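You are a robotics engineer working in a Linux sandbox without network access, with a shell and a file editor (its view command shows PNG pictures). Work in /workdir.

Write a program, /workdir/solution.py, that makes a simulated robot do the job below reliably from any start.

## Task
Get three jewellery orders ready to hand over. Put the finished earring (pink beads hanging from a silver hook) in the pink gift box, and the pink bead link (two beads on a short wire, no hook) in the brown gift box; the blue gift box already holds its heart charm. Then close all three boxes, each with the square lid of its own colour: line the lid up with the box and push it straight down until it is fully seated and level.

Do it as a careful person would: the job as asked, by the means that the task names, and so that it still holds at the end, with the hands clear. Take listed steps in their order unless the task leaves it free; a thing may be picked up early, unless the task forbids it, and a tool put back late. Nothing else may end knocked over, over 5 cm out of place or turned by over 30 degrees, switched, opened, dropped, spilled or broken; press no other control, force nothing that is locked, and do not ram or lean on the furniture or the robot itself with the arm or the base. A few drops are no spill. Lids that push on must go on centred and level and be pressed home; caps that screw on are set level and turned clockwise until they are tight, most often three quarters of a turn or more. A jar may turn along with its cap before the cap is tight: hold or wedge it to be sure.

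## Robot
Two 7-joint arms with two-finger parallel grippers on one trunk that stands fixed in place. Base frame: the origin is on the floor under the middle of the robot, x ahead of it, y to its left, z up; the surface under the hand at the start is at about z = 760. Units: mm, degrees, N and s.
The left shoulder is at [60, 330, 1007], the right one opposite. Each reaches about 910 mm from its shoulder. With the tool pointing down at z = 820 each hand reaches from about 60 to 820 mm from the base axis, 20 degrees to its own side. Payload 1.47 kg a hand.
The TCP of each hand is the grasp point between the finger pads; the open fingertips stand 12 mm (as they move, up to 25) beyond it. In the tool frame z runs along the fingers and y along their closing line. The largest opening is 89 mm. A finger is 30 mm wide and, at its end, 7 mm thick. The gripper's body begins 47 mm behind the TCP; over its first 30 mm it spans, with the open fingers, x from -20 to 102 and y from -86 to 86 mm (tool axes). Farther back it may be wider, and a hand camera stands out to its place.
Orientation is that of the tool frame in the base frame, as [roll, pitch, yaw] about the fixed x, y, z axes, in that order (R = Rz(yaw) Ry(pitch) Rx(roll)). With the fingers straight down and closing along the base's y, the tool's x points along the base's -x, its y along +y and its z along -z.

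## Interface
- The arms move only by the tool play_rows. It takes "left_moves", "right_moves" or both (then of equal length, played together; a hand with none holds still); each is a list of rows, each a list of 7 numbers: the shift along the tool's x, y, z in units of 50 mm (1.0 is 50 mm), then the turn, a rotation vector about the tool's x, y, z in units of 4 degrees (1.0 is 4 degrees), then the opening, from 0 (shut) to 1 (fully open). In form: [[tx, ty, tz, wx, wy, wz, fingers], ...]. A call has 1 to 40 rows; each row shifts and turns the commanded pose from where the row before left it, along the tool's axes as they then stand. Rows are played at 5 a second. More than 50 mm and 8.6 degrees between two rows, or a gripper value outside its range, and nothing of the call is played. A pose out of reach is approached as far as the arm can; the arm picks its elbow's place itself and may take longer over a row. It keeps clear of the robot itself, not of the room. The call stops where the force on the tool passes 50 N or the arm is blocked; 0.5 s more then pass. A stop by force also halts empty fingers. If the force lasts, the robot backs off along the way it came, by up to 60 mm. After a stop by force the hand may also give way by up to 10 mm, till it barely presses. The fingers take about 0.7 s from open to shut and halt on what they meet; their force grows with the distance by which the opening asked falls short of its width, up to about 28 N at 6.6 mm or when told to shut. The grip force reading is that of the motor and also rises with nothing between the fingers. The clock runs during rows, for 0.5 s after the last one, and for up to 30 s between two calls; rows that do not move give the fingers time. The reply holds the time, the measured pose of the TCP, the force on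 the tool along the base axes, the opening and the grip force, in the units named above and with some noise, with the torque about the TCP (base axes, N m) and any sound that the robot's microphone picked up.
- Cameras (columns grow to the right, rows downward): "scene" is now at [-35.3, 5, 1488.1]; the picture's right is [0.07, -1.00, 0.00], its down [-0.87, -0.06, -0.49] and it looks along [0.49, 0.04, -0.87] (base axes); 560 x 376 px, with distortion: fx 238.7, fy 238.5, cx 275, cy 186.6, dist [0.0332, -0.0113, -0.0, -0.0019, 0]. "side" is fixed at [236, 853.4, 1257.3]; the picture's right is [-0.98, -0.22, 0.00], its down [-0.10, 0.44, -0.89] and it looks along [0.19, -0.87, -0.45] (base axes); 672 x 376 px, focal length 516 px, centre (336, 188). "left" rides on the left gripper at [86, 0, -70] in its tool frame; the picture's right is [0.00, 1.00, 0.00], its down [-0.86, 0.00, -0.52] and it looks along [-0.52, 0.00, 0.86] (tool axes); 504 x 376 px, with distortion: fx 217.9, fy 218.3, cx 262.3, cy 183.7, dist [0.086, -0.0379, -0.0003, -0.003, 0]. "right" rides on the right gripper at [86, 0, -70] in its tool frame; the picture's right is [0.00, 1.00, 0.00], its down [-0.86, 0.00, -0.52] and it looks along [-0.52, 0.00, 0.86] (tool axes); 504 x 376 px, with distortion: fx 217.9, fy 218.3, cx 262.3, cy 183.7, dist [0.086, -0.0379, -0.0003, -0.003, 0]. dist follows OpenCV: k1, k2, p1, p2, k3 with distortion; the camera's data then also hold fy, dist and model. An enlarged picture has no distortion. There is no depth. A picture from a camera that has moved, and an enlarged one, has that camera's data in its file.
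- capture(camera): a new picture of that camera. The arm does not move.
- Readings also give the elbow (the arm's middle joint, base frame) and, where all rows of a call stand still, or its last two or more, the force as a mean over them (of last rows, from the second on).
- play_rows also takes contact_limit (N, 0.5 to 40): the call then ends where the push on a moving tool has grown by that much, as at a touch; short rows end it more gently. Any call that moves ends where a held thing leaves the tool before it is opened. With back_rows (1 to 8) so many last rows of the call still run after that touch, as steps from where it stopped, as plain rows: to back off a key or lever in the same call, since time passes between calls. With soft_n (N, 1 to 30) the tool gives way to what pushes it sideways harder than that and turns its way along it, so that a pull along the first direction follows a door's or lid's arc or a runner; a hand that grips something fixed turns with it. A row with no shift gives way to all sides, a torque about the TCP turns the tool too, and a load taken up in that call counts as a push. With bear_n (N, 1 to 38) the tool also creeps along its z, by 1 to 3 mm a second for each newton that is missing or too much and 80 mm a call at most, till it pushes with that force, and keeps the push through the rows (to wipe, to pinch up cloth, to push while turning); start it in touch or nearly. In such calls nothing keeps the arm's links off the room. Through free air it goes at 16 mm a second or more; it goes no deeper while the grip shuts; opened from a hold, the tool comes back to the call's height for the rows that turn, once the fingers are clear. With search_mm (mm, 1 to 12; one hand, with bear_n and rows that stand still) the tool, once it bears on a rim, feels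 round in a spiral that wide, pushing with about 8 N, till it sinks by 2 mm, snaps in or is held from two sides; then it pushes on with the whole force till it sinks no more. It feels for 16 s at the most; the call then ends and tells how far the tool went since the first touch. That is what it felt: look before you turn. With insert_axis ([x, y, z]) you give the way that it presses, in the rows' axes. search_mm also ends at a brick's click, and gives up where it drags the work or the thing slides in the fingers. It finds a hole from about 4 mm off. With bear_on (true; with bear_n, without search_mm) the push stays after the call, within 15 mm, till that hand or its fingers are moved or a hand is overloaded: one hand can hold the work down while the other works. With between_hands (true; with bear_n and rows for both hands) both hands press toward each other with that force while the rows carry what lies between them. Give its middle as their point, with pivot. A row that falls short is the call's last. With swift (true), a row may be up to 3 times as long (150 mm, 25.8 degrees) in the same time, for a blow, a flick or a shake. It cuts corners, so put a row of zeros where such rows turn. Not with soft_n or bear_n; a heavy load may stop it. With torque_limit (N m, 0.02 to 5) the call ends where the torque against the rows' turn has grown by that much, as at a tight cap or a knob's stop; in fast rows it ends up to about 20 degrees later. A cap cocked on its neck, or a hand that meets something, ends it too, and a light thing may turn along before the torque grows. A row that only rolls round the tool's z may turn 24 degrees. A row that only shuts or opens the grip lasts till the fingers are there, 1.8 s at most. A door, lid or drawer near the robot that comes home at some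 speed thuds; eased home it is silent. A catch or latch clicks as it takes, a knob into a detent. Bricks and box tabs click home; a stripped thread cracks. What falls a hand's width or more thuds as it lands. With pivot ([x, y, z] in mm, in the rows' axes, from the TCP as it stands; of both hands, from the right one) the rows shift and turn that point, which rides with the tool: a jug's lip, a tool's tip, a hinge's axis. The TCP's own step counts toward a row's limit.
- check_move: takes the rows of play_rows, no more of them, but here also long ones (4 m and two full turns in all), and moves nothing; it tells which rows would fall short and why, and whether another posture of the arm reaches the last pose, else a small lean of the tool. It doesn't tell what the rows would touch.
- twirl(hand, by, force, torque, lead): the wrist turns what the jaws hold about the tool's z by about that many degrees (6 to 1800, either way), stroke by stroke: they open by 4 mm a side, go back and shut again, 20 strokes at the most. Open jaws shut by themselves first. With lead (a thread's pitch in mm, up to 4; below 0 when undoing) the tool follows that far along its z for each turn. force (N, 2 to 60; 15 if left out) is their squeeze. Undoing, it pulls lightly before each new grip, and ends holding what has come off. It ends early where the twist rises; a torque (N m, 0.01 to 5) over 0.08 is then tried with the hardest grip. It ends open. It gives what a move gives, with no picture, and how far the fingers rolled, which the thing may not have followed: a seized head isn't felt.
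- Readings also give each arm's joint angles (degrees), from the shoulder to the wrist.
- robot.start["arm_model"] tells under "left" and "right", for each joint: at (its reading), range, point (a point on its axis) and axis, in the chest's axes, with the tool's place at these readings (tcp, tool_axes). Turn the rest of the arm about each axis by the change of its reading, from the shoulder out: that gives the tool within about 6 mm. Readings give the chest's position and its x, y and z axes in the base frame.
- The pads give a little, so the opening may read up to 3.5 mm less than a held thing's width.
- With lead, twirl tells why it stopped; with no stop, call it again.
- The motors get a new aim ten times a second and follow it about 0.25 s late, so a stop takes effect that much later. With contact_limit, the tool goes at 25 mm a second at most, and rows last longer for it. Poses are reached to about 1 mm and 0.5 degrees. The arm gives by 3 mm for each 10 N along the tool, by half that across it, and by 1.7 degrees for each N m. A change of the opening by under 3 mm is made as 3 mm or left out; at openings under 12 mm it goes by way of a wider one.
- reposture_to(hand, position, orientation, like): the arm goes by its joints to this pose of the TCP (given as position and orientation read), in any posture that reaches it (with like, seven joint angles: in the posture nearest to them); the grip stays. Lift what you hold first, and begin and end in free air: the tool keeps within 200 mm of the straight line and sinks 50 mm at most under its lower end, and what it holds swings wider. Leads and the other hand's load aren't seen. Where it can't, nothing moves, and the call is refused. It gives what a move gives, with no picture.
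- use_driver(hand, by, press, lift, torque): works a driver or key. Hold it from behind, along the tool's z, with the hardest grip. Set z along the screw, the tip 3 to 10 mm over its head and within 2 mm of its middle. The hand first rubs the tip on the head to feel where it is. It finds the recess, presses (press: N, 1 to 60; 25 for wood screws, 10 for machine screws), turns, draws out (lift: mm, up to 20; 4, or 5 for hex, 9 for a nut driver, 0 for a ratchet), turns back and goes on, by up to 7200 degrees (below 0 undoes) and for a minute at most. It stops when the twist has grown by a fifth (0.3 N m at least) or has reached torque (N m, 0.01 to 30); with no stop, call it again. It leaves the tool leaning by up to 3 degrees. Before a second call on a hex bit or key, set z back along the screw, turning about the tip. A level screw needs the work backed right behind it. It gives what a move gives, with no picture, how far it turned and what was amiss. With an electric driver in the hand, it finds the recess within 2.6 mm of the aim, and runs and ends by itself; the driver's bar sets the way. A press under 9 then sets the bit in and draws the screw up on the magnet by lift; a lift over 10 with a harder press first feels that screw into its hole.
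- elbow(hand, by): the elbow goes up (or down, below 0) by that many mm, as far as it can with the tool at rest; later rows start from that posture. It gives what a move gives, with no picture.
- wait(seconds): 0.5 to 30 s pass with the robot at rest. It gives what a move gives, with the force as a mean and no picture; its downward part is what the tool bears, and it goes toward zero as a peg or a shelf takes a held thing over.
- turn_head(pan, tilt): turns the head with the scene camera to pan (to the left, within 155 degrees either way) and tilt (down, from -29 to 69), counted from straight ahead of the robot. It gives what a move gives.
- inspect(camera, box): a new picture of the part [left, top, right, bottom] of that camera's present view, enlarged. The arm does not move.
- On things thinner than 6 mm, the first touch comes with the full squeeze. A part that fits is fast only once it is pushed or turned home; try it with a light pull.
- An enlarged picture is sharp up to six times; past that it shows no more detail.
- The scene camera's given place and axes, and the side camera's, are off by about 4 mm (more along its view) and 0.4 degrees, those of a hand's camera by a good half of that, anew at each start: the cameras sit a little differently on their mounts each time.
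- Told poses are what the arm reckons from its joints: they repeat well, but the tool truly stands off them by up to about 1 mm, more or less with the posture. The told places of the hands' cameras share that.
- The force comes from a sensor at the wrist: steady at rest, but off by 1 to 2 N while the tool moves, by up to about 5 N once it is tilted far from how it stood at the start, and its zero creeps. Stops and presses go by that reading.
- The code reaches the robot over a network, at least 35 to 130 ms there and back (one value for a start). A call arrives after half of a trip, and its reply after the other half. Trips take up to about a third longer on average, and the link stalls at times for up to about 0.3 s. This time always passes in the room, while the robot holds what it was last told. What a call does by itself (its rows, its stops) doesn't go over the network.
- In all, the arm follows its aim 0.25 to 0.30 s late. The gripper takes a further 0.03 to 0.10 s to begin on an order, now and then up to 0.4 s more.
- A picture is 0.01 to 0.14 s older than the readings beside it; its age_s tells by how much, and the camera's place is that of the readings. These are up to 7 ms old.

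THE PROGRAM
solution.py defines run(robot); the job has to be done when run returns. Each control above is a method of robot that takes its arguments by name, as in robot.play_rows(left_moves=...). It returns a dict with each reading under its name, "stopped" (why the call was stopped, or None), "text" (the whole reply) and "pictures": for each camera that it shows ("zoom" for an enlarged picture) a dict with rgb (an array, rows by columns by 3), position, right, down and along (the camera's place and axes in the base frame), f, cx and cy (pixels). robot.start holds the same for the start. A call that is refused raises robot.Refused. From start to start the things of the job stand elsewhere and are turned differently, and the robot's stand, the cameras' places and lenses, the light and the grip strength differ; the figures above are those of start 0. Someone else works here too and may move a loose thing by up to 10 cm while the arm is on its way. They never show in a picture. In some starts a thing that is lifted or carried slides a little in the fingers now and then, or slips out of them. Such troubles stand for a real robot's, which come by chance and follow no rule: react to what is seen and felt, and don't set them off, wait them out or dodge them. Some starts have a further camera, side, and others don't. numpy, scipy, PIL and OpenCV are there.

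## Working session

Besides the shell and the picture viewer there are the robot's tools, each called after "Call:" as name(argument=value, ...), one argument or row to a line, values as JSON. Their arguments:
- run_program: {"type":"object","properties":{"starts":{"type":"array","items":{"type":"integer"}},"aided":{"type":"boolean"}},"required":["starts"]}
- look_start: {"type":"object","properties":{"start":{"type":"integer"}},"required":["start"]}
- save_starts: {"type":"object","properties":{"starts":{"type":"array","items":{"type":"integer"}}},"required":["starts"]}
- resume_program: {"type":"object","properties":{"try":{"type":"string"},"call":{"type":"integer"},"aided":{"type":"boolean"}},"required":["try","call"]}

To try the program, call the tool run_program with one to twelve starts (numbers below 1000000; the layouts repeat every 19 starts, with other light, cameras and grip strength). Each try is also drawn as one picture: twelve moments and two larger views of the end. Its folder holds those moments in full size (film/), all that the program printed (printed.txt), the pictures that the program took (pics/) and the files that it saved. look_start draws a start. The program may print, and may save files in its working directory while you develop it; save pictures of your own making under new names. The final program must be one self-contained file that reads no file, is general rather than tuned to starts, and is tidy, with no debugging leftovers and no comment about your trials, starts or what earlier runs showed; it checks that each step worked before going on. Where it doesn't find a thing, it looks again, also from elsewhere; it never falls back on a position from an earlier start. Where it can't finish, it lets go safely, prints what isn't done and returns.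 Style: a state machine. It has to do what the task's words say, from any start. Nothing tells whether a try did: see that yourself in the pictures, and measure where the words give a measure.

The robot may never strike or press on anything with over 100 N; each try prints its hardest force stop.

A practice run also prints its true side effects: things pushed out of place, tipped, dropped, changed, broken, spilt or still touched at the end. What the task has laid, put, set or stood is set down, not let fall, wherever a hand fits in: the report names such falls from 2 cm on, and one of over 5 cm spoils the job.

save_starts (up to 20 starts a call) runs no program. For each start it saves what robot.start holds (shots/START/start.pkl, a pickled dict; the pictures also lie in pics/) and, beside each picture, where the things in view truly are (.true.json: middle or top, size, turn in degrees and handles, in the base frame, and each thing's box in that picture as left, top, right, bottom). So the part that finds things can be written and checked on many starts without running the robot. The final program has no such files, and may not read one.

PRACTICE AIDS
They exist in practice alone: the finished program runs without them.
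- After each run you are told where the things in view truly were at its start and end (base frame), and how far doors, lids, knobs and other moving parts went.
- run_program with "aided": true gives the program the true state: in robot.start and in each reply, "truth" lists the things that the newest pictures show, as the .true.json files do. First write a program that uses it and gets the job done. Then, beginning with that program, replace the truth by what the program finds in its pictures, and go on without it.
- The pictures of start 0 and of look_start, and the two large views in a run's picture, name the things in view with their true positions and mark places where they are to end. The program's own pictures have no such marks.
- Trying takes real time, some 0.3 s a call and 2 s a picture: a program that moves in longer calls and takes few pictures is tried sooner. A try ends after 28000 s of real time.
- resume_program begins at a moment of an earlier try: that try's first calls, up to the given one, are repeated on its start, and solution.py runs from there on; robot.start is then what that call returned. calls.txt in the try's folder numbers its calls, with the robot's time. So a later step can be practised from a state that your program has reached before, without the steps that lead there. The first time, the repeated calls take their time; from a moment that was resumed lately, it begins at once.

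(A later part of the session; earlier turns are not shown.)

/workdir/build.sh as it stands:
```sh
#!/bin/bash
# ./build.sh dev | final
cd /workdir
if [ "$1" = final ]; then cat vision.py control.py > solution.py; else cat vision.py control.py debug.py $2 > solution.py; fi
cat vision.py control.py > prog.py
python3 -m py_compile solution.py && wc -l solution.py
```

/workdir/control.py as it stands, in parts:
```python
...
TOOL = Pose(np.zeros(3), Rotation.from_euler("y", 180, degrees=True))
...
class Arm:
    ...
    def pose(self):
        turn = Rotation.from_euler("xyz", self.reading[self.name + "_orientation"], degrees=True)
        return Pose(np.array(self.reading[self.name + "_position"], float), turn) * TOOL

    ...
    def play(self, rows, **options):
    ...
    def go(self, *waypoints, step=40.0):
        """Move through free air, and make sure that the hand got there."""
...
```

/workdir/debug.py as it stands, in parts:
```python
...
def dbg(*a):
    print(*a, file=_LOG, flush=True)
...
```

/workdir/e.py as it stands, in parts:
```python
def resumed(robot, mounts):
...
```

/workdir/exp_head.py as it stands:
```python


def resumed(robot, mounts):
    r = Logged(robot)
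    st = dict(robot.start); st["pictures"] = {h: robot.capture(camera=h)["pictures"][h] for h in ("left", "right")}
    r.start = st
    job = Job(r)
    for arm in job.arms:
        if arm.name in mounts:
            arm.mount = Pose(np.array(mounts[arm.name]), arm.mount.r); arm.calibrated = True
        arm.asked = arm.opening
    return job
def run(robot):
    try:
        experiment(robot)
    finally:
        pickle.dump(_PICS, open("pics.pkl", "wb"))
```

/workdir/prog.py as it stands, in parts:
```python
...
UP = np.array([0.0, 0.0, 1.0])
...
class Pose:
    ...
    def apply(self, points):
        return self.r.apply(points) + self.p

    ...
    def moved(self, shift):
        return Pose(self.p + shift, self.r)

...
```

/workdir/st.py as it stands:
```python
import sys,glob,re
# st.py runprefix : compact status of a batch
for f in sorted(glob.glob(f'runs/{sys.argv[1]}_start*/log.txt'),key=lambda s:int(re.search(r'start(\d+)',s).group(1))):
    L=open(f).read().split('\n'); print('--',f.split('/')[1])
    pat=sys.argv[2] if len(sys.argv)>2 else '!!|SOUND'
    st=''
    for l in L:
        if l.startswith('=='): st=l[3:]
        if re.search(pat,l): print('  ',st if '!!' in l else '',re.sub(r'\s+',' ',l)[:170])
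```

Call:
run_program(
  starts=[1,2,4,5,7,12,15,16],
)

```text
start 1: the program ran to its end; ended at 282 s after 235 calls; force stops 0; side effects: none; picture: runs/013_start1/film.png
truly, at the start (base frame, mm): bead link middle [592.0, 236.0, 763.0], turned 108.0 degrees; gift box middle [379.0, 83.0, 773.0], turned -172.0 degrees; gift box middle [491.0, -14.0, 773.0], turned -89.0 degrees; gift box lid middle [498.0, -112.0, 766.0], turned 118.0 degrees; gift box lid middle [364.0, -8.0, 766.0], turned 87.0 degrees; gift box lid middle [420.0, 494.0, 766.0], turned 90.0 degrees; gift box middle [480.0, 160.0, 773.0], turned -90.0 degrees; sorting dish middle [630.0, 430.0, 772.0], turned -90.0 degrees; heart charm middle [489.0, 160.0, 762.0], turned -90.0 degrees; round-nose pliers handle middle [582.0, -5.0, 766.0], turned to -0.0 degrees (shut 0.0, open 15.0); sorting dish middle [650.0, -150.0, 772.0], turned -90.0 degrees; round-nose pliers middle [607.0, -1.0, 766.0], turned -90.0 degrees; sorting dish middle [710.0, 520.0, 772.0], turned -90.0 degrees; bead tub lid middle [851.0, 242.0, 764.0], turned -90.0 degrees; flat-nose pliers handle middle [784.0, 75.0, 764.0], turned to -0.0 degrees (shut 0.0, open 24.0); steel bangle middle [700.0, -235.0, 762.0], turned -90.0 degrees
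truly, at the end (base frame, mm): bead link middle [381.0, 81.0, 765.0], turned 8.0 degrees; gift box middle [380.0, 82.0, 773.0], turned -172.0 degrees; gift box middle [492.0, -19.0, 773.0], turned -88.0 degrees; gift box lid middle [492.0, -19.0, 781.0], turned -178.0 degrees; gift box lid middle [380.0, 82.0, 781.0], turned 8.0 degrees; gift box lid middle [480.0, 159.0, 781.0], turned 90.0 degrees; gift box middle [479.0, 160.0, 773.0], turned -90.0 degrees; sponge middle [630.0, -430.0, 776.0]; sorting dish middle [630.0, 430.0, 772.0], turned -90.0 degrees; water jug middle [680.0, -575.0, 832.0], turned -70.0 degrees
truly, parts that move: round-nose pliers handle turns from 0 (shut) to 15 (open) degrees: -0 at the start, -0 to -0 on the way, -0 at the end; flat-nose pliers handle turns from 0 (shut) to 24 (open) degrees: -0 at the start, -0 to -0 on the way, -0 at the end; kitchen scale tare button slides from 0 (shut) to 2 (open) mm: -0 at the start, -0 to -0 on the way, -0 at the end; bottom left findings cabinet drawer slides from 0 (shut) to 117 (open) mm: 0 at the start, 0 to 0 on the way, 0 at the end; bead drop turns from -125 (shut) to 125 (open) degrees: -60.6 at the start, -60.6 to -13.4 on the way, -30.6 at the end; hook eye turns from 0 (shut) to 70 (open) degrees: -0 at the start, -0 to -0 on the way, -0 at the end
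earring: it is not what the head camera saw
earring: it is not what the head camera saw
link: the left arm was stopped: stopped in row 1 (left hand): the held thing left the tool; the commanded pose is now the measured one
blue: the lid caught on the rim
Both pieces are packed and all three boxes are closed.

start 2: the program ran to its end; ended at 203 s after 170 calls; force stops 0; side effects: none; picture: runs/013_start2/film.png
truly, at the start (base frame, mm): gift box middle [484.0, -137.0, 773.0], turned -130.0 degrees; gift box middle [387.0, 25.0, 773.0], turned -110.0 degrees; gift box lid middle [369.0, -221.0, 766.0], turned 11.0 degrees; gift box lid middle [473.0, -403.0, 766.0], turned -29.0 degrees; gift box lid middle [400.0, 371.0, 766.0], turned 8.0 degrees; gift box middle [480.0, 60.0, 773.0], turned -90.0 degrees; heart charm middle [489.0, 60.0, 762.0], turned -90.0 degrees; bead drop middle [527.0, -228.0, 763.0], turned to -60.6 degrees (shut -125.0, open 125.0); sorting dish middle [650.0, -250.0, 772.0], turned -90.0 degrees; round-nose pliers handle middle [582.0, -105.0, 766.0], turned to -0.0 degrees (shut 0.0, open 15.0); round-nose pliers middle [607.0, -102.0, 766.0], turned -90.0 degrees; sorting dish middle [630.0, 330.0, 772.0], turned -90.0 degrees; steel bangle middle [700.0, -335.0, 762.0], turned -90.0 degrees; brass bangle middle [670.0, -420.0, 762.0], turned -90.0 degrees; sponge middle [630.0, -530.0, 776.0]
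truly, at the end (base frame, mm): gift box middle [484.0, -137.0, 773.0], turned -130.0 degrees; gift box middle [387.0, 25.0, 773.0], turned -110.0 degrees; gift box lid middle [387.0, 24.0, 781.0], turned 70.0 degrees; gift box lid middle [485.0, -137.0, 781.0], turned -40.0 degrees; gift box lid middle [481.0, 59.0, 781.0], turned -90.0 degrees; gift box middle [481.0, 59.0, 773.0], turned -90.0 degrees; kitchen scale tare button middle [574.0, 565.0, 779.0], slid to -0.0 (shut 0.0, open 2.0); sponge middle [630.0, -530.0, 776.0]
truly, parts that move: bead drop turns from -125 (shut) to 125 (open) degrees: -60.6 at the start, -70.1 to -60.6 on the way, -67.9 at the end; round-nose pliers handle turns from 0 (shut) to 15 (open) degrees: -0 at the start, -0 to -0 on the way, -0 at the end; kitchen scale tare button slides from 0 (shut) to 2 (open) mm: -0 at the start, -0 to -0 on the way, -0 at the end; flat-nose pliers handle turns from 0 (shut) to 24 (open) degrees: -0 at the start, -0 to -0 on the way, -0 at the end; hook eye turns from 0 (shut) to 70 (open) degrees: -0 at the start, -0 to -0 on the way, -0 at the end; hook eye turns from 0 (shut) to 70 (open) degrees: -0 at the start, -0 to -0 on the way, -0 at the end; hook eye turns from 0 (shut) to 70 (open) degrees: -0 at the start, -0 to -0 on the way, -0 at the end
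Both pieces are packed and all three boxes are closed.

start 4: the program ran to its end; ended at 216 s after 180 calls; force stops 0; side effects: none; picture: runs/013_start4/film.png
truly, at the start (base frame, mm): bead link middle [523.0, 31.0, 763.0], turned -62.0 degrees; gift box middle [469.0, -85.0, 773.0], turned 144.0 degrees; gift box middle [564.0, -234.0, 773.0], turned -78.0 degrees; gift box lid middle [565.0, -336.0, 766.0], turned -6.0 degrees; gift box lid middle [572.0, -111.0, 766.0], turned -82.0 degrees; gift box lid middle [601.0, 485.0, 766.0], turned 33.0 degrees; gift box middle [530.0, 110.0, 773.0], turned -90.0 degrees; heart charm middle [539.0, 110.0, 762.0], turned -90.0 degrees; round-nose pliers handle middle [632.0, -55.0, 766.0], turned to -0.0 degrees (shut 0.0, open 15.0); round-nose pliers middle [657.0, -52.0, 766.0], turned -90.0 degrees; sorting dish middle [700.0, -200.0, 772.0], turned -90.0 degrees; sorting dish middle [680.0, 380.0, 772.0], turned -90.0 degrees; flat-nose pliers handle middle [834.0, 25.0, 764.0], turned to -0.0 degrees (shut 0.0, open 24.0)
truly, at the end (base frame, mm): bead link middle [469.0, -85.0, 765.0], turned -37.0 degrees; gift box middle [469.0, -85.0, 773.0], turned 144.0 degrees; gift box middle [567.0, -237.0, 773.0], turned -77.0 degrees; gift box lid middle [567.0, -237.0, 781.0], turned 12.0 degrees; gift box lid middle [469.0, -85.0, 781.0], turned 54.0 degrees; gift box lid middle [531.0, 109.0, 781.0], turned -180.0 degrees; gift box middle [531.0, 109.0, 773.0], turned -90.0 degrees
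truly, parts that move: round-nose pliers handle turns from 0 (shut) to 15 (open) degrees: -0 at the start, -0 to -0 on the way, -0 at the end; flat-nose pliers handle turns from 0 (shut) to 24 (open) degrees: -0 at the start, -0 to -0 on the way, -0 at the end; kitchen scale tare button slides from 0 (shut) to 2 (open) mm: -0 at the start, -0 to -0 on the way, -0 at the end; bead drop turns from -125 (shut) to 125 (open) degrees: -60.6 at the start, -60.6 to 39.4 on the way, -21.9 at the end; top drawer unit drawer slides from 0 (shut) to 455 (open) mm: 0 at the start, 0 to 0 on the way, 0 at the end; cleaner time key slides from 0 (shut) to 2 (open) mm: -0 at the start, -0 to -0 on the way, -0 at the end
pink: the lid caught on the rim
Both pieces are packed and all three boxes are closed.

start 5: the program ran to its end; ended at 235 s after 189 calls; force stops 0; side effects: none; picture: runs/013_start5/film.png
truly, at the start (base frame, mm): bead link middle [527.0, 206.0, 763.0], turned 67.0 degrees; gift box middle [342.0, 95.0, 773.0], turned -124.0 degrees; gift box middle [458.0, -1.0, 773.0], turned 100.0 degrees; gift box lid middle [485.0, -352.0, 766.0], turned 143.0 degrees; gift box lid middle [337.0, -167.0, 766.0], turned 28.0 degrees; gift box lid middle [377.0, 266.0, 766.0], turned -5.0 degrees; gift box middle [480.0, 110.0, 773.0], turned -90.0 degrees; heart charm middle [489.0, 110.0, 762.0], turned -90.0 degrees; round-nose pliers handle middle [582.0, -55.0, 766.0], turned to -0.0 degrees (shut 0.0, open 15.0); round-nose pliers middle [607.0, -52.0, 766.0], turned -90.0 degrees; sorting dish middle [650.0, -200.0, 772.0], turned -90.0 degrees; sorting dish middle [630.0, 380.0, 772.0], turned -90.0 degrees; steel bangle middle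 [700.0, -285.0, 762.0], turned -90.0 degrees; brass bangle middle [670.0, -370.0, 762.0], turned -90.0 degrees; flat-nose pliers handle middle [784.0, 25.0, 764.0], turned to -0.0 degrees (shut 0.0, open 24.0); flat-nose pliers middle [789.0, -14.0, 765.0], turned -90.0 degrees
truly, at the end (base frame, mm): bead link middle [341.0, 95.0, 765.0], turned -36.0 degrees; gift box middle [343.0, 95.0, 773.0], turned -125.0 degrees; gift box middle [458.0, -1.0, 773.0], turned 100.0 degrees; gift box lid middle [458.0, -1.0, 781.0], turned -170.0 degrees; gift box lid middle [343.0, 96.0, 781.0], turned 56.0 degrees; gift box lid middle [481.0, 110.0, 781.0], turned -90.0 degrees; gift box middle [481.0, 110.0, 773.0], turned -90.0 degrees; sponge middle [630.0, -480.0, 776.0]
truly, parts that move: round-nose pliers handle turns from 0 (shut) to 15 (open) degrees: -0 at the start, -0 to -0 on the way, -0 at the end; flat-nose pliers handle turns from 0 (shut) to 24 (open) degrees: -0 at the start, -0 to -0 on the way, -0 at the end; kitchen scale tare button slides from 0 (shut) to 2 (open) mm: -0 at the start, -0 to -0 on the way, -0 at the end; cleaner lid turns from 0 (shut) to 100 (open) degrees: -0 at the start, -0 to -0 on the way, -0 at the end; bead drop turns from -125 (shut) to 125 (open) degrees: -60.6 at the start, -60.6 to -14.2 on the way, -47 at the end
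blue: the lid is not to be seen on its box
Both pieces are packed and all three boxes are closed.

start 7: the program ran to its end; ended at 226 s after 181 calls; force stops 0; side effects: none; picture: runs/013_start7/film.png
truly, at the start (base frame, mm): bead link middle [591.0, -3.0, 763.0], turned 20.0 degrees; gift box middle [433.0, -281.0, 773.0], turned 170.0 degrees; gift box middle [578.0, -257.0, 773.0], turned -131.0 degrees; gift box lid middle [504.0, -387.0, 766.0], turned 135.0 degrees; gift box lid middle [540.0, -138.0, 766.0], turned -66.0 degrees; gift box lid middle [560.0, 251.0, 766.0], turned 34.0 degrees; gift box middle [530.0, 110.0, 773.0], turned -90.0 degrees; heart charm middle [539.0, 110.0, 762.0], turned -90.0 degrees; round-nose pliers handle middle [632.0, -55.0, 766.0], turned to -0.0 degrees (shut 0.0, open 15.0); round-nose pliers middle [657.0, -52.0, 766.0], turned -90.0 degrees; sorting dish middle [700.0, -200.0, 772.0], turned -90.0 degrees; flat-nose pliers handle middle [834.0, 25.0, 764.0], turned to -0.0 degrees (shut 0.0, open 24.0); flat-nose pliers middle [839.0, -14.0, 765.0], turned -90.0 degrees
truly, at the end (base frame, mm): bead link middle [434.0, -281.0, 765.0], turned -11.0 degrees; gift box middle [435.0, -279.0, 773.0], turned 171.0 degrees; gift box middle [578.0, -257.0, 773.0], turned -131.0 degrees; gift box lid middle [504.0, -387.0, 766.0], turned 135.0 degrees; gift box lid middle [435.0, -279.0, 781.0], turned -100.0 degrees; gift box lid middle [530.0, 110.0, 781.0], turned 0.0 degrees; gift box middle [530.0, 110.0, 773.0], turned -90.0 degrees
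truly, parts that move: round-nose pliers handle turns from 0 (shut) to 15 (open) degrees: -0 at the start, -0 to -0 on the way, -0 at the end; flat-nose pliers handle turns from 0 (shut) to 24 (open) degrees: -0 at the start, -0 to -0 on the way, -0 at the end; kitchen scale tare button slides from 0 (shut) to 2 (open) mm: -0 at the start, -0 to -0 on the way, -0 at the end; bead drop turns from -125 (shut) to 125 (open) degrees: -43.9 at the start, -43.9 to -43.9 on the way, -43.9 at the end; cleaner time key slides from 0 (shut) to 2 (open) mm: -0 at the start, -0 to -0 on the way, -0 at the end; cleaner lid turns from 0 (shut) to 100 (open) degrees: -0 at the start, -0 to -0 on the way, -0 at the end; pin end turns from 0 (shut) to 85 (open) degrees: -0 at the start, -0 to -0 on the way, -0 at the end; top drawer unit drawer slides from 0 (shut) to 455 (open) mm: 0 at the start, 0 to 0 on the way, 0 at the end
earring: it is not what the head camera saw
earring: it is not what the head camera saw
earring: it is not what the head camera saw
earring: it is not what the head camera saw
blue: the left arm was stopped: stopped in row 7 (left hand): the held thing left the tool; the commanded pose is now the measured one
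Not done: the earring is not in its box.
Not done: the pink box is not closed.

start 12: the program ran to its end; ended at 344 s after 277 calls; force stops 0; side effects: none; picture: runs/013_start12/film.png
truly, at the start (base frame, mm): gift box middle [452.0, 15.0, 773.0], turned 161.0 degrees; gift box middle [623.0, 34.0, 773.0], turned 118.0 degrees; gift box lid middle [684.0, -315.0, 766.0], turned -121.0 degrees; gift box lid middle [487.0, -287.0, 766.0], turned -166.0 degrees; gift box lid middle [542.0, 495.0, 766.0], turned -19.0 degrees; gift box middle [580.0, 160.0, 773.0], turned -90.0 degrees; heart charm middle [589.0, 160.0, 762.0], turned -90.0 degrees; round-nose pliers handle middle [682.0, -5.0, 766.0], turned to -0.0 degrees (shut 0.0, open 15.0)
truly, at the end (base frame, mm): gift box middle [452.0, 15.0, 773.0], turned 161.0 degrees; gift box middle [622.0, 35.0, 773.0], turned 119.0 degrees; gift box lid middle [681.0, -316.0, 766.0], turned -121.0 degrees; gift box lid middle [452.0, 14.0, 781.0], turned -109.0 degrees; gift box lid middle [580.0, 160.0, 781.0], turned 0.0 degrees; gift box middle [580.0, 160.0, 773.0], turned -90.0 degrees
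truly, parts that move: round-nose pliers handle turns from 0 (shut) to 15 (open) degrees: -0 at the start, -0 to -0 on the way, -0 at the end; flat-nose pliers handle turns from 0 (shut) to 24 (open) degrees: -0 at the start, -0 to -0 on the way, -0 at the end; bead drop turns from -125 (shut) to 125 (open) degrees: -60.6 at the start, -60.6 to -10.8 on the way, -38 at the end; cleaner time key slides from 0 (shut) to 2 (open) mm: -0 at the start, -0 to -0 on the way, -0 at the end; cleaner start key slides from 0 (shut) to 2 (open) mm: -0 at the start, -0 to -0 on the way, -0 at the end; top drawer unit drawer slides from 0 (shut) to 455 (open) mm: 0 at the start, 0 to 0 on the way, 0 at the end; kitchen scale tare button slides from 0 (shut) to 2 (open) mm: -0 at the start, -0 to -0 on the way, -0 at the end
pink: the right arm fell short of its aim
pink: the right arm fell short of its aim
pink: the right arm fell short of its aim
pink: the right arm fell short of its aim
blue: the lid caught on the rim
Not done: the pink box is not closed.

start 15: the program ran to its end; ended at 259 s after 209 calls; force stops 0; side effects: none; picture: runs/013_start15/film.png
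truly, at the start (base frame, mm): bead link middle [744.0, 346.0, 763.0], turned -97.0 degrees; gift box middle [409.0, 47.0, 773.0], turned 35.0 degrees; gift box middle [583.0, -32.0, 773.0], turned 160.0 degrees; gift box lid middle [585.0, -344.0, 766.0], turned -160.0 degrees; gift box lid middle [413.0, -100.0, 766.0], turned -172.0 degrees; gift box lid middle [475.0, 233.0, 766.0], turned -133.0 degrees; gift box middle [530.0, 110.0, 773.0], turned -90.0 degrees; round-nose pliers handle middle [632.0, -55.0, 766.0], turned to -0.0 degrees (shut 0.0, open 15.0); sorting dish middle [700.0, -200.0, 772.0], turned -90.0 degrees; round-nose pliers middle [657.0, -52.0, 766.0], turned -90.0 degrees; kitchen scale tare button middle [624.0, 615.0, 779.0], slid to -0.0 (shut 0.0, open 2.0); heart charm middle [539.0, 110.0, 762.0], turned -90.0 degrees
truly, at the end (base frame, mm): bead link middle [407.0, 48.0, 765.0], turned 126.0 degrees; gift box middle [408.0, 48.0, 773.0], turned 36.0 degrees; gift box middle [586.0, -33.0, 773.0], turned 160.0 degrees; gift box lid middle [587.0, -32.0, 781.0], turned -110.0 degrees; gift box lid middle [409.0, 48.0, 781.0], turned 126.0 degrees; gift box lid middle [531.0, 109.0, 781.0], turned 180.0 degrees; gift box middle [531.0, 109.0, 773.0], turned -90.0 degrees; kitchen scale tare button middle [624.0, 615.0, 779.0], slid to -0.0 (shut 0.0, open 2.0)
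truly, parts that move: round-nose pliers handle turns from 0 (shut) to 15 (open) degrees: -0 at the start, -0 to -0 on the way, -0 at the end; kitchen scale tare button slides from 0 (shut) to 2 (open) mm: -0 at the start, -0 to -0 on the way, -0 at the end; flat-nose pliers handle turns from 0 (shut) to 24 (open) degrees: -0 at the start, -0 to -0 on the way, -0 at the end; bead drop turns from -125 (shut) to 125 (open) degrees: -60.6 at the start, -60.6 to -11.1 on the way, -30.3 at the end
brown: the lid caught on the rim
brown: the lid caught on the rim
brown: the lid caught on the rim
Both pieces are packed and all three boxes are closed.

start 16: the program ran to its end; ended at 223 s after 183 calls; force stops 0; side effects: none; picture: runs/013_start16/film.png
truly, at the start (base frame, mm): gift box middle [269.0, 164.0, 773.0], turned 174.0 degrees; gift box middle [253.0, 57.0, 773.0], turned 113.0 degrees; gift box lid middle [329.0, -269.0, 766.0], turned -12.0 degrees; gift box lid middle [343.0, -167.0, 766.0], turned 175.0 degrees; gift box lid middle [422.0, 306.0, 766.0], turned -180.0 degrees; gift box middle [380.0, 160.0, 773.0], turned -90.0 degrees; heart charm middle [389.0, 160.0, 762.0], turned -90.0 degrees; round-nose pliers handle middle [482.0, -5.0, 766.0], turned to -0.0 degrees (shut 0.0, open 15.0); round-nose pliers middle [507.0, -2.0, 766.0], turned -90.0 degrees; sorting dish middle [550.0, -150.0, 772.0], turned -90.0 degrees; sorting dish middle [530.0, 430.0, 772.0], turned -90.0 degrees; steel bangle middle [600.0, -235.0, 762.0], turned -90.0 degrees; flat-nose pliers handle middle [684.0, 75.0, 764.0], turned to -0.0 degrees (shut 0.0, open 24.0); brass bangle middle [570.0, -320.0, 762.0], turned -90.0 degrees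; flat-nose pliers middle [689.0, 36.0, 765.0], turned -90.0 degrees; bead tub lid middle [751.0, 242.0, 764.0], turned -90.0 degrees
truly, at the end (base frame, mm): gift box middle [270.0, 165.0, 773.0], turned 174.0 degrees; gift box middle [254.0, 58.0, 773.0], turned 113.0 degrees; gift box lid middle [254.0, 58.0, 781.0], turned 23.0 degrees; gift box lid middle [269.0, 165.0, 781.0], turned 174.0 degrees; gift box lid middle [381.0, 160.0, 781.0], turned 90.0 degrees; gift box middle [380.0, 160.0, 773.0], turned -90.0 degrees; water jug middle [580.0, -575.0, 832.0], turned -70.0 degrees; kitchen scale tare button middle [474.0, 665.0, 779.0], slid to -0.0 (shut 0.0, open 2.0); sponge middle [530.0, -430.0, 776.0]; sorting dish middle [530.0, 430.0, 772.0], turned -90.0 degrees; sorting dish middle [610.0, 520.0, 772.0], turned -90.0 degrees; brass bangle middle [570.0, -320.0, 762.0], turned -90.0 degrees; kitchen scale middle [560.0, 720.0, 769.0], turned -90.0 degrees
truly, parts that move: round-nose pliers handle turns from 0 (shut) to 15 (open) degrees: -0 at the start, -0 to -0 on the way, -0 at the end; flat-nose pliers handle turns from 0 (shut) to 24 (open) degrees: -0 at the start, -0 to -0 on the way, -0 at the end; kitchen scale tare button slides from 0 (shut) to 2 (open) mm: -0 at the start, -0 to -0 on the way, -0 at the end; bead drop turns from -125 (shut) to 125 (open) degrees: -60.6 at the start, -60.6 to -10.2 on the way, -35 at the end; phone side button slides from 0 (shut) to 1 (open) mm: -0 at the start, -0 to -0 on the way, -0 at the end; hook eye turns from 0 (shut) to 70 (open) degrees: -0 at the start, -0 to -0 on the way, -0 at the end; hook eye turns from 0 (shut) to 70 (open) degrees: -0 at the start, -0 to -0 on the way, -0 at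 the end
pink: the lid caught on the rim
Both pieces are packed and all three boxes are closed.
```

```bash
cd /workdir; python3 st.py 013 'SETTLE|SHIFT|SOUND' | sed 's/ SETTLE \[[^]]*\]/ SET/' | cut -c1-90
```

```text
-- 013_start1
     SET [-0.14 -0.1 -0.93] (0.16 0.24 -0.94 | -0.97 0.85 0.09)
     SHIFT (0.05 0.02 0.09 | -0.02 0.05 -0.04) 0.13 share 0.95
     SHIFT (0.07 0.04 0.08 | -0.06 0.05 -0.05) 0.15 share 0.91
     SET [ 0.71 0.37 -0.15] (0.70 0.72 -0.15 | -0.79 -0.00 0.14)
     SHIFT (-0.38 -0.02 0.15 | 0.02 -0.30 0.02) 0.39 share 0.91
     SHIFT (0.05 -0.02 0.11 | -0.00 0.05 0.03) 0.14 share 0.87
     SET [ 0.33 -1.22 0.96] (0.12 -1.22 0.96 | -0.01 -0.58 0.15)
     SHIFT (-0.07 0.07 -0.20 | -0.05 -0.46 -0.13) 0.54 share 0.99
     SHIFT (-0.03 -0.04 0.79 | 0.81 0.95 -0.47) 1.96 share 0.95
     SET [-0.73 0.97 0.31] (-0.88 1.24 0.31 | -0.75 -0.44 0.04)
     SHIFT (0.08 0.01 0.05 | -0.00 0.00 -0.02) 0.09 share 0.99
     SHIFT (0.05 0.05 0.17 | -0.11 -0.43 -0.08) 0.53 share 0.97
-- 013_start2
     SET [0.08 0.03 0.05] (0.05 -0.39 0.05 | 0.97 -0.08 -0.11)
     SHIFT (0.23 -0.09 -0.16 | 0.35 0.01 0.10) 0.40 share 0.82
     SHIFT (0.29 -0.10 -0.14 | 0.39 0.12 0.10) 0.47 share 0.83
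     SET [0.09 0.24 0.35] (-0.08 0.52 0.35 | -0.83 -0.51 -0.16)
     SHIFT (0.04 0.03 0.08 | -0.13 0.07 -0.03) 0.21 share 0.90
     SHIFT (0.05 0.02 0.08 | -0.11 0.07 -0.03) 0.20 share 0.90
     SET [ 0.2 -0.46 0.21] (0.55 -0.28 0.20 | -0.52 0.97 0.06)
     SHIFT (-0.13 0.00 0.01 | -0.04 -0.20 -0.09) 0.20 share 1.00
     SHIFT (0.06 -0.01 0.06 | -0.06 0.06 -0.04) 0.14 share 0.97
-- 013_start4
     SET [-0.29 0.15 -0.43] (-0.59 0.45 -0.43 | -0.89 -0.88 0.61)
     SHIFT (0.15 -0.09 -0.05 | 0.01 0.01 0.06) 0.21 share 0.82
     SHIFT (-0.34 -0.30 0.59 | 1.83 -3.80 -0.18) 4.34 share 0.41
     SET [-0.13 0.19 0.19] (-0.22 0.63 0.18 | -1.32 -0.25 -0.19)
     SHIFT (0.11 -0.09 -0.02 | -0.00 -0.11 0.02) 0.16 share 0.93
     SHIFT (0.13 -0.09 -0.02 | 0.01 -0.08 0.05) 0.20 share 0.86
     SET [-0.11 -0.23 -0.01] (-0.11 -0.63 -0.02 | 1.16 -0.01 -0.18)
     SHIFT (0.06 -0.04 0.04 | 0.15 0.04 0.04) 0.17 share 0.90
     SHIFT (0.03 -0.04 0.05 | 0.15 0.02 0.03) 0.16 share 0.86
     SET [-0.15 0.16 0.43] (0.10 0.05 0.44 | 0.31 0.70 -0.02)
     SHIFT (0.04 -0.03 0.05 | 0.00 0.04 0.03) 0.07 share 0.99
     SHIFT (0.04 -0.03 0.04 | 0.00 0.04 0.02) 0.07 share 0.99
-- 013_start5
     SET [-0.67 -0.98 -0.44] (-0.21 -0.93 -0.46 | -0.10 1.04 0.33)
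     SHIFT (0.20 -0.10 -0.07 | -0.01 -0.09 0.05) 0.27 share 0.98
     SHIFT (0.25 -0.10 0.17 | 0.49 1.39 0.13) 1.41 share 0.96
     SET [-0.02 0. -0.21] (-0.38 -0.05 -0.21 | 0.12 -0.83 -0.16)
     SHIFT (0.01 -0.06 0.00 | 0.03 -0.20 -0.00) 0.16 share 0.82
     SHIFT (0.05 -0.07 0.02 | 0.06 -0.13 0.00) 0.15 share 0.85
     SET [-0.14 -0.08 -0.27] (-0.09 0.22 -0.28 | -0.84 0.13 -0.27)
     SHIFT (0.11 -0.10 0.20 | 0.12 0.33 0.14) 0.49 share 0.94
     SHIFT (0.08 -0.17 0.38 | 0.18 0.58 0.35) 0.89 share 0.89
-- 013_start7
     SET [-0.09 0.12 0.18] (-0.17 0.30 0.18 | -0.51 -0.22 -0.04)
     SHIFT (0.05 -0.03 0.11 | 0.14 0.01 0.06) 0.21 share 0.99
     SHIFT (0.06 -0.03 0.11 | 0.14 0.02 0.05) 0.22 share 0.99
     SET [-0.18 -0.15 0.43] (-0.67 -0.01 0.42 | -0.32 -1.12 -0.12)
     SHIFT (-0.15 -0.07 0.14 | 0.05 0.08 0.06) 0.23 share 0.97
     SHIFT (-0.15 -0.09 0.16 | 0.06 0.11 0.11) 0.26 share 0.92
-- 013_start12
     SET [ 0.23 -0.09 0.11] (0.09 0.06 0.11 | -0.42 -0.41 0.01)
     SHIFT (0.05 -0.03 0.06 | -0.05 -0.02 -0.04) 0.10 share 0.98
     SHIFT (0.06 -0.04 0.06 | -0.03 -0.01 -0.06) 0.11 share 0.99
     SET [-0.7 0.45 -0.2 ] (-0.56 0.28 -0.19 | 0.48 0.39 -0.15)
     SHIFT (0.07 -0.06 0.02 | 0.08 0.02 0.02) 0.09 share 0.99
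     SHIFT (-0.23 0.02 -1.28 | -0.23 -2.03 0.18) 2.76 share 0.54
     SET [ 0.34 -0.24 -0.05] (0.65 -0.36 -0.04 | 0.36 0.91 -0.12)
     SHIFT (0.06 -0.00 0.01 | -0.00 -0.01 -0.06) 0.11 share 0.98
     SHIFT (0.06 0.00 0.01 | 0.00 -0.04 -0.05) 0.10 share 0.81
-- 013_start15
     SET [ 0.04 0. -0.29] (-0.19 0.09 -0.29 | -0.25 -0.68 -0.02)
     SHIFT (0.10 0.05 0.04 | 0.08 0.05 0.14) 0.23 share 0.98
     SHIFT (0.08 0.08 0.04 | 0.04 0.02 0.12) 0.21 share 0.99
     SET [ 0.38 0.25 -0.01] (0.10 0.16 -0.01 | 0.25 -0.82 0.00)
     SHIFT (0.02 0.00 0.09 | -0.10 -0.02 0.01) 0.16 share 0.93
     SHIFT (0.27 0.17 1.10 | -1.82 0.86 0.26) 2.88 share 0.95
     SET [ 0.35 0.5 -0.01] (-0.21 0.40 -0.01 | 0.31 -1.75 0.06)
     SHIFT (0.02 -0.02 0.10 | -0.02 0.04 0.02) 0.15 share 0.93
     SHIFT (0.39 0.19 1.34 | -1.64 1.54 -0.00) 3.44 share 0.91
     SET [0.2 0.9 0.63] (-0.23 0.87 0.63 | 0.12 -1.44 0.01)
     SHIFT (-0.13 0.03 -0.18 | -0.03 -0.52 -0.08) 0.54 share 0.99
     SHIFT (0.34 0.00 0.61 | -0.91 1.09 0.19) 1.94 share 0.99
     SET [ 0.03 0.04 -0.01] (0.08 -0.19 -0.01 | 0.80 0.19 0.20)
     SHIFT (0.03 -0.04 0.08 | 0.03 0.03 0.02) 0.12 share 0.95
     SHIFT (0.03 -0.04 0.08 | 0.02 0.03 -0.01) 0.12 share 0.97
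     SET [-0.1 0.87 0.12] (-0.10 0.71 0.12 | 0.45 0.01 -0.02)
     SHIFT (0.03 0.01 0.07 | 0.08 0.07 -0.03) 0.17 share 0.99
     SHIFT (-0.02 0.06 0.39 | -0.47 0.10 -0.12) 0.77 share 1.00
-- 013_start16
     SET [ 0.06 -0.03 0.65] (-0.04 0.58 0.65 | -1.39 -0.23 -0.21)
     SHIFT (0.13 -0.01 -0.01 | -0.14 0.11 -0.02) 0.18 share 0.92
     SHIFT (0.15 0.06 -0.25 | -1.04 -1.40 -0.66) 1.87 share 0.67
     SET [-0.02 -0.21 0.56] (0.23 -0.40 0.55 | 0.43 0.57 0.19)
     SHIFT (0.09 -0.01 -0.00 | -0.11 0.00 0.00) 0.10 share 0.99
     SHIFT (0.11 0.00 -0.01 | -0.09 -0.00 0.03) 0.13 share 0.99
     SET [ 0.31 -0.24 -0.18] (0.24 0.13 -0.18 | -1.08 -0.19 0.09)
     SHIFT (0.05 -0.00 0.01 | -0.07 -0.02 0.00) 0.07 share 0.86
     SHIFT (0.01 0.01 -0.01 | -0.10 -0.09 0.02) 0.13 share 0.91
     SET [ 0.42 -0.09 0.31] (0.75 -0.26 0.30 | 0.48 0.93 0.09)
     SHIFT (-0.60 -0.01 0.07 | 0.10 -0.53 0.05) 0.64 share 0.86
     SHIFT (0.04 0.02 0.04 | 0.04 0.02 -0.06) 0.08 share 0.97
```

```bash
cd /workdir && python3 - <<'E'
import re
for run,ks in (('013_start1',(1,2,3)),('013_start5',(0,)),('013_start15',(3,5)),('013_start4',(0,))):
    L=open(f'runs/{run}/log.txt').read().split('\n')
    I=[i for i,l in enumerate(L) if 'SETTLE' in l]
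    for k in ks:
        print(run,k)
        for l in L[I[k]-6:I[k]+1]:
            print('  ',re.sub(r' F=.*','',re.sub(r'\s+',' ',l))[:110])
E
```

```text
013_start1 1
    209.9 play l n=3 pos=[378.4, 82.2, 823.4] rpy=[-0.1, 0.2, 8.3]
    210.9 play l n=2 pos=[378.7, 82.3, 814.8] rpy=[0.0, 0.6, 7.8]
    211.8 play l n=1 pos=[377.5, 83.1, 814.7] rpy=[-0.2, 1.0, 8.6]
    212.6 play l n=1 pos=[377.7, 81.8, 814.5] rpy=[-0.9, -0.5, 8.1]
    214.1 play l n=1 pos=[377.0, 81.9, 814.7] rpy=[0.3, 0.9, 8.1]
    214.9 play l n=1 pos=[378.7, 83.3, 814.7] rpy=[0.7, 0.3, 8.2]
    SETTLE [ 0.74 -0.22 -0.04] [ 0.71 0.37 -0.15] (0.70 0.72 -0.15 | -0.79 -0.00 0.14)
013_start1 2
    247.1 play l n=3 pos=[480.4, 159.7, 819.7] rpy=[0.0, -0.2, 89.6]
    248.1 play l n=2 pos=[479.6, 160.4, 809.8] rpy=[0.0, -0.3, 89.6]
    248.9 play l n=1 pos=[480.0, 160.4, 809.7] rpy=[0.8, -0.3, 89.6]
    249.7 play l n=1 pos=[480.4, 160.4, 809.8] rpy=[-0.1, -0.3, 89.6]
    250.4 play l n=1 pos=[479.1, 160.2, 809.6] rpy=[-1.2, -0.3, 89.6]
    251.2 play l n=1 pos=[481.2, 160.5, 811.1] rpy=[-0.1, 0.2, 89.7]
    SETTLE [-0.34 0.05 -0.34] [ 0.33 -1.22 0.96] (0.12 -1.22 0.96 | -0.01 -0.58 0.15)
013_start1 3
    257.6 play l n=3 pos=[479.8, 160.2, 817.5] rpy=[0.4, 0.7, 89.5]
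    258.5 play l n=2 pos=[480.0, 160.5, 809.7] rpy=[1.0, 0.7, 89.6]
    259.3 play l n=1 pos=[479.5, 160.0, 809.6] rpy=[-0.4, 0.2, 89.8]
    260.1 play l n=1 pos=[479.2, 161.3, 809.9] rpy=[0.7, 0.2, 89.8]
    260.9 play l n=1 pos=[480.2, 161.3, 808.6] rpy=[1.0, 1.0, 89.9]
    261.7 play l n=1 pos=[478.2, 159.7, 809.6] rpy=[1.5, 1.0, 89.8]
    SETTLE [ 0.64 -0.03 0.39] [-0.73 0.97 0.31] (-0.88 1.24 0.31 | -0.75 -0.44 0.04)
013_start5 0
    106.7 play r n=3 pos=[457.6, -1.3, 823.9] rpy=[0.4, 0.2, -80.3]
    107.7 play r n=2 pos=[457.7, -2.5, 813.8] rpy=[-0.1, 0.3, -79.8]
    108.6 play r n=1 pos=[457.4, -2.6, 814.0] rpy=[-0.7, -0.2, -80.3]
    109.4 play r n=1 pos=[458.9, -2.8, 813.6] rpy=[0.3, -0.3, -80.3]
    110.3 play r n=1 pos=[459.2, -1.5, 813.9] rpy=[-0.5, 1.5, -80.4]
    111.2 play r n=1 pos=[457.2, -2.1, 813.5] rpy=[0.2, -0.7, -79.8]
    SETTLE [-0.37 -0.32 -0.16] [-0.67 -0.98 -0.44] (-0.21 -0.93 -0.46 | -0.10 1.04 0.33)
013_start15 3
    179.4 play r n=3 pos=[408.5, 47.2, 815.5] rpy=[-3.7, 2.2, -54.4]
    180.4 play r n=2 pos=[409.5, 47.4, 805.6] rpy=[-3.7, 2.1, -54.4]
    181.2 play r n=1 pos=[408.1, 45.6, 807.1] rpy=[-4.5, 2.1, -54.5]
    182.0 play r n=1 pos=[409.2, 47.0, 805.9] rpy=[-3.6, 1.5, -54.5]
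    182.9 play r n=1 pos=[408.8, 47.1, 805.6] rpy=[-3.0, 2.3, -54.4]
    183.7 play r n=1 pos=[409.5, 47.4, 806.9] rpy=[-3.8, 3.5, -54.5]
    SETTLE [ 0.54 0.68 -0.62] [0.2 0.9 0.63] (-0.23 0.87 0.63 | 0.12 -1.44 0.01)
013_start15 5
    233.6 play l n=3 pos=[531.3, 110.6, 818.9] rpy=[-0.6, -0.2, -0.2]
    234.6 play l n=2 pos=[530.3, 110.4, 808.2] rpy=[-0.6, -0.3, -0.2]
    235.6 play l n=1 pos=[530.3, 109.5, 809.9] rpy=[-0.6, 0.2, -0.2]
    236.4 play l n=1 pos=[530.4, 109.0, 810.2] rpy=[-1.3, 0.8, -0.2]
    237.2 play l n=1 pos=[530.6, 109.6, 808.7] rpy=[-0.1, 0.3, -0.2]
    238.0 play l n=1 pos=[530.5, 110.5, 809.7] rpy=[-0.9, -0.2, -0.1]
    SETTLE [-0.34 0.67 -1.37] [-0.1 0.87 0.12] (-0.10 0.71 0.12 | 0.45 0.01 -0.02)
013_start4 0
    94.1 play r n=3 pos=[566.3, -236.6, 818.0] rpy=[0.1, -0.4, -78.4]
    95.1 play r n=2 pos=[566.4, -237.2, 809.7] rpy=[0.2, 0.1, -78.4]
    96.0 play r n=1 pos=[566.4, -237.3, 808.5] rpy=[-0.3, 0.2, -78.4]
    96.8 play r n=1 pos=[566.5, -237.7, 808.5] rpy=[-0.4, -0.3, -78.4]
    97.6 play r n=1 pos=[566.8, -236.8, 808.6] rpy=[-0.1, 1.2, -78.5]
    98.4 play r n=1 pos=[566.9, -236.5, 808.5] rpy=[1.0, 0.9, -77.6]
    SETTLE [-0.21 -0.07 0.76] [-0.29 0.15 -0.43] (-0.59 0.45 -0.43 | -0.89 -0.88 0.61)
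```

```bash
cd /workdir && cat > exp3.py <<'E'
def experiment(robot):
    job = resumed(robot, {"right": [-88.33, 1.17, 70.96]}); arm = job.arms[1]
    arm.asked = 85
    arm.go(arm.pose.moved(60 * UP))
    arm.play([[0, 0, 10 / 50, 0, 0, 0]])
    base = arm.pose
    def show():
        return "%4.1f %4.1f %4.1f|%4.1f %4.1f %4.1f;" % (*(arm.pose.p - base.p), *(arm.pose.r * base.r.inv()).as_rotvec(degrees=True))
    def seq(name, rot, n, shift=(0, 0, 0), **o):
        out = []
        R = (base * TOOL).r.inv()
        for k in range(n):
            arm.play([[*R.apply(shift) / 50, *R.apply(rot) / 4]], **o)
            out.append(show())
        dbg("SEQ " + name, o, *out)
    seq("+rx", [.1, 0, 0], 13)
    seq("-rx", [-.1, 0, 0], 13)
    seq("+ry", [0, .1, 0], 13)
    seq("-ry", [0, -.1, 0], 13)
    seq("+rx.5", [.5, 0, 0], 4)
    seq("-rx.5", [-.5, 0, 0], 4)
    seq("+x1", [0, 0, 0], 4, (1, 0, 0))
    seq("-x1", [0, 0, 0], 4, (-1, 0, 0))
E
cat exp_head.py exp3.py > e.py; ./build.sh dev e.py
```

```text
1396 solution.py
```

Call:
resume_program(
  try="runs/008_start0",
  call=86,
)

```text
start 0: the program ran to its end; ended at 154 s after 72 calls; force stops 0; side effects: none; picture: runs/014_start0/film.png
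truly, at the start (base frame, mm): gift box middle [344.0, -22.0, 773.0], turned -69.0 degrees; gift box middle [488.0, -68.0, 773.0], turned 152.0 degrees; gift box lid middle [429.0, -323.0, 766.0], turned 111.0 degrees; gift box lid middle [345.0, -160.0, 766.0], turned 160.0 degrees; gift box lid middle [360.0, 162.0, 766.0], turned 70.0 degrees; gift box middle [480.0, 160.0, 773.0], turned -90.0 degrees; heart charm middle [489.0, 160.0, 762.0], turned -90.0 degrees; bead drop middle [529.0, -296.0, 763.0], turned to -60.6 degrees (shut -125.0, open 125.0); sorting dish middle [650.0, -150.0, 772.0], turned -90.0 degrees; round-nose pliers handle middle [582.0, -5.0, 766.0], turned to -0.0 degrees (shut 0.0, open 15.0); round-nose pliers middle [607.0, -2.0, 766.0], turned -90.0 degrees; steel bangle middle [700.0, -235.0, 762.0], turned -90.0 degrees; brass bangle middle [670.0, -320.0, 762.0], turned -90.0 degrees; sponge middle [630.0, -430.0, 776.0]; sorting dish middle [630.0, 430.0, 772.0], turned -90.0 degrees
truly, at the end (base frame, mm): gift box middle [344.0, -22.0, 773.0], turned -69.0 degrees; gift box middle [488.0, -68.0, 773.0], turned 152.0 degrees; gift box lid middle [429.0, -323.0, 766.0], turned 111.0 degrees; gift box lid middle [345.0, -160.0, 766.0], turned 160.0 degrees; gift box lid middle [360.0, 162.0, 766.0], turned 70.0 degrees; gift box middle [480.0, 160.0, 773.0], turned -90.0 degrees; sponge middle [630.0, -430.0, 776.0]; brass bangle middle [670.0, -320.0, 762.0], turned -90.0 degrees; sorting dish middle [650.0, -150.0, 772.0], turned -90.0 degrees; steel bangle middle [700.0, -235.0, 762.0], turned -90.0 degrees; water jug middle [680.0, -575.0, 832.0], turned -70.0 degrees; round-nose pliers handle middle [582.0, -5.0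, 766.0], turned to -0.0 degrees (shut 0.0, open 15.0); round-nose pliers middle [607.0, -2.0, 766.0], turned -90.0 degrees; kitchen scale tare button middle [574.0, 665.0, 779.0], slid to -0.0 (shut 0.0, open 2.0); sorting dish middle [630.0, 430.0, 772.0], turned -90.0 degrees
truly, parts that move: bead drop turns from -125 (shut) to 125 (open) degrees: -60.6 at the start, -60.6 to -60.6 on the way, -60.6 at the end; round-nose pliers handle turns from 0 (shut) to 15 (open) degrees: -0 at the start, -0 to -0 on the way, -0 at the end; kitchen scale tare button slides from 0 (shut) to 2 (open) mm: -0 at the start, -0 to -0 on the way, -0 at the end
```

```bash
cd /workdir && grep "^SEQ" runs/014_start0/log.txt | cut -c5- | tr -d ','
```

```text
+rx {} -0.2  0.2  0.0| 0.0 -0.1 -0.0; -0.2  0.1  0.1| 0.0 -0.1 -0.0; -0.2  0.1  0.1| 0.0 -0.1 -0.0; -0.2  0.0  0.1| 0.6 -0.1 -0.1; -0.2  0.0  0.1| 0.5 -0.0 -0.0; -0.2  0.0  0.1| 0.5 -0.0 -0.0; -0.2  0.0  0.1| 0.5 -0.0 -0.0; -0.2  0.0  0.1| 0.5 -0.0 -0.0; -0.2  0.0  0.1| 1.1 -0.0 -0.1; -0.2  0.0  0.0| 1.0 -0.0 -0.0; -0.2  0.0  0.1| 1.0 -0.0 -0.0; -0.2 -0.1  0.1| 1.0 -0.0 -0.0; -0.2 -0.1  0.1| 1.0 -0.0 -0.0;
-rx {} -0.2 -0.1  0.1| 1.0 -0.0 -0.0; -0.2  0.0  0.1| 1.0 -0.0 -0.0; -0.2 -0.1  0.1| 1.0 -0.0 -0.0; -0.2  0.0  0.1| 1.0 -0.0 -0.0; -0.2  0.0  0.1| 1.0 -0.0 -0.0; -0.2  0.0  0.0| 0.4 -0.0 -0.0; -0.1  0.0  0.1| 0.5 -0.0 -0.0; -0.2  0.1  0.1| 0.6 -0.1 -0.0; -0.1  0.1  0.1| 0.6 -0.1 -0.0; -0.1  0.1  0.1| 0.6 -0.1 -0.0; -0.2  0.4  0.1| 0.0 -0.1 -0.0; -0.1  0.1  0.1| 0.0 -0.1 -0.0; -0.1  0.2  0.1| 0.0 -0.1 -0.0;
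+ry {} -0.1  0.2  0.1| 0.0 -0.1 -0.0; -0.1  0.2  0.1| 0.0 -0.1 -0.0; -0.1  0.2  0.1| 0.0 -0.1 -0.0; -0.2  0.1  0.0| 0.0  0.4 -0.1;  0.0  0.2  0.0| 0.0  0.4  0.0; -0.1  0.2  0.0| 0.0  0.4  0.0; -0.1  0.2  0.0| 0.0  0.4  0.0; -0.1  0.2  0.0| 0.0  0.4  0.0;  0.2  0.1  0.1| 0.0  1.0  0.0;  0.0  0.2  0.0| 0.0  1.0  0.0;  0.0  0.2  0.0| 0.0  1.0  0.0;  0.0  0.2  0.0| 0.0  1.0  0.0;  0.0  0.2  0.0| 0.0  1.0  0.0;
-ry {}  0.0  0.2  0.0| 0.0  1.0  0.0;  0.0  0.2  0.0| 0.0  1.0  0.0;  0.0  0.2  0.0| 0.0  1.0  0.0;  0.0  0.2  0.0| 0.0  1.0  0.0;  0.0  0.2  0.0| 0.0  1.0  0.0; -0.1  0.4  0.0| 0.0  0.4  0.0; -0.1  0.2  0.0| 0.0  0.4  0.0; -0.1  0.2  0.0| 0.0  0.4  0.0; -0.1  0.2  0.0| 0.0  0.4  0.0; -0.1  0.2  0.0| 0.0  0.4  0.0; -0.1  0.2  0.0| 0.0  0.4  0.0; -0.1  0.2  0.1| 0.0 -0.1 -0.0; -0.2  0.2  0.0| 0.0 -0.1 -0.0;
+rx.5 {} -0.2  0.1  0.0| 0.6 -0.1 -0.1; -0.2  0.1  0.0| 1.1 -0.0 -0.1; -0.2  0.1  0.0| 1.5 -0.0 -0.0; -0.2  0.0  0.0| 2.1 -0.1 -0.0;
-rx.5 {} -0.3  0.1  0.0| 1.5 -0.0 -0.0; -0.2  0.2  0.0| 1.1 -0.1 -0.0; -0.2  0.2  0.0| 0.6 -0.1 -0.0; -0.2  0.2  0.0| 0.0 -0.1 -0.0;
+x1 {}  1.2  0.1  0.2| 0.0 -0.1 -0.1;  2.2  0.0  0.0| 0.0 -0.1 -0.1;  2.9 -0.2  0.2| 0.0 -0.1 -0.1;  4.2 -0.3  0.2| 0.0 -0.1 -0.0;
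-x1 {}  3.2  0.1  0.2| 0.0 -0.1 -0.1;  1.9 -0.1  0.2| 0.0 -0.1 -0.0;  1.0  0.1  0.2| 0.0 -0.1 -0.0;  0.0  0.0  0.3| 0.0 -0.1 -0.0;
```

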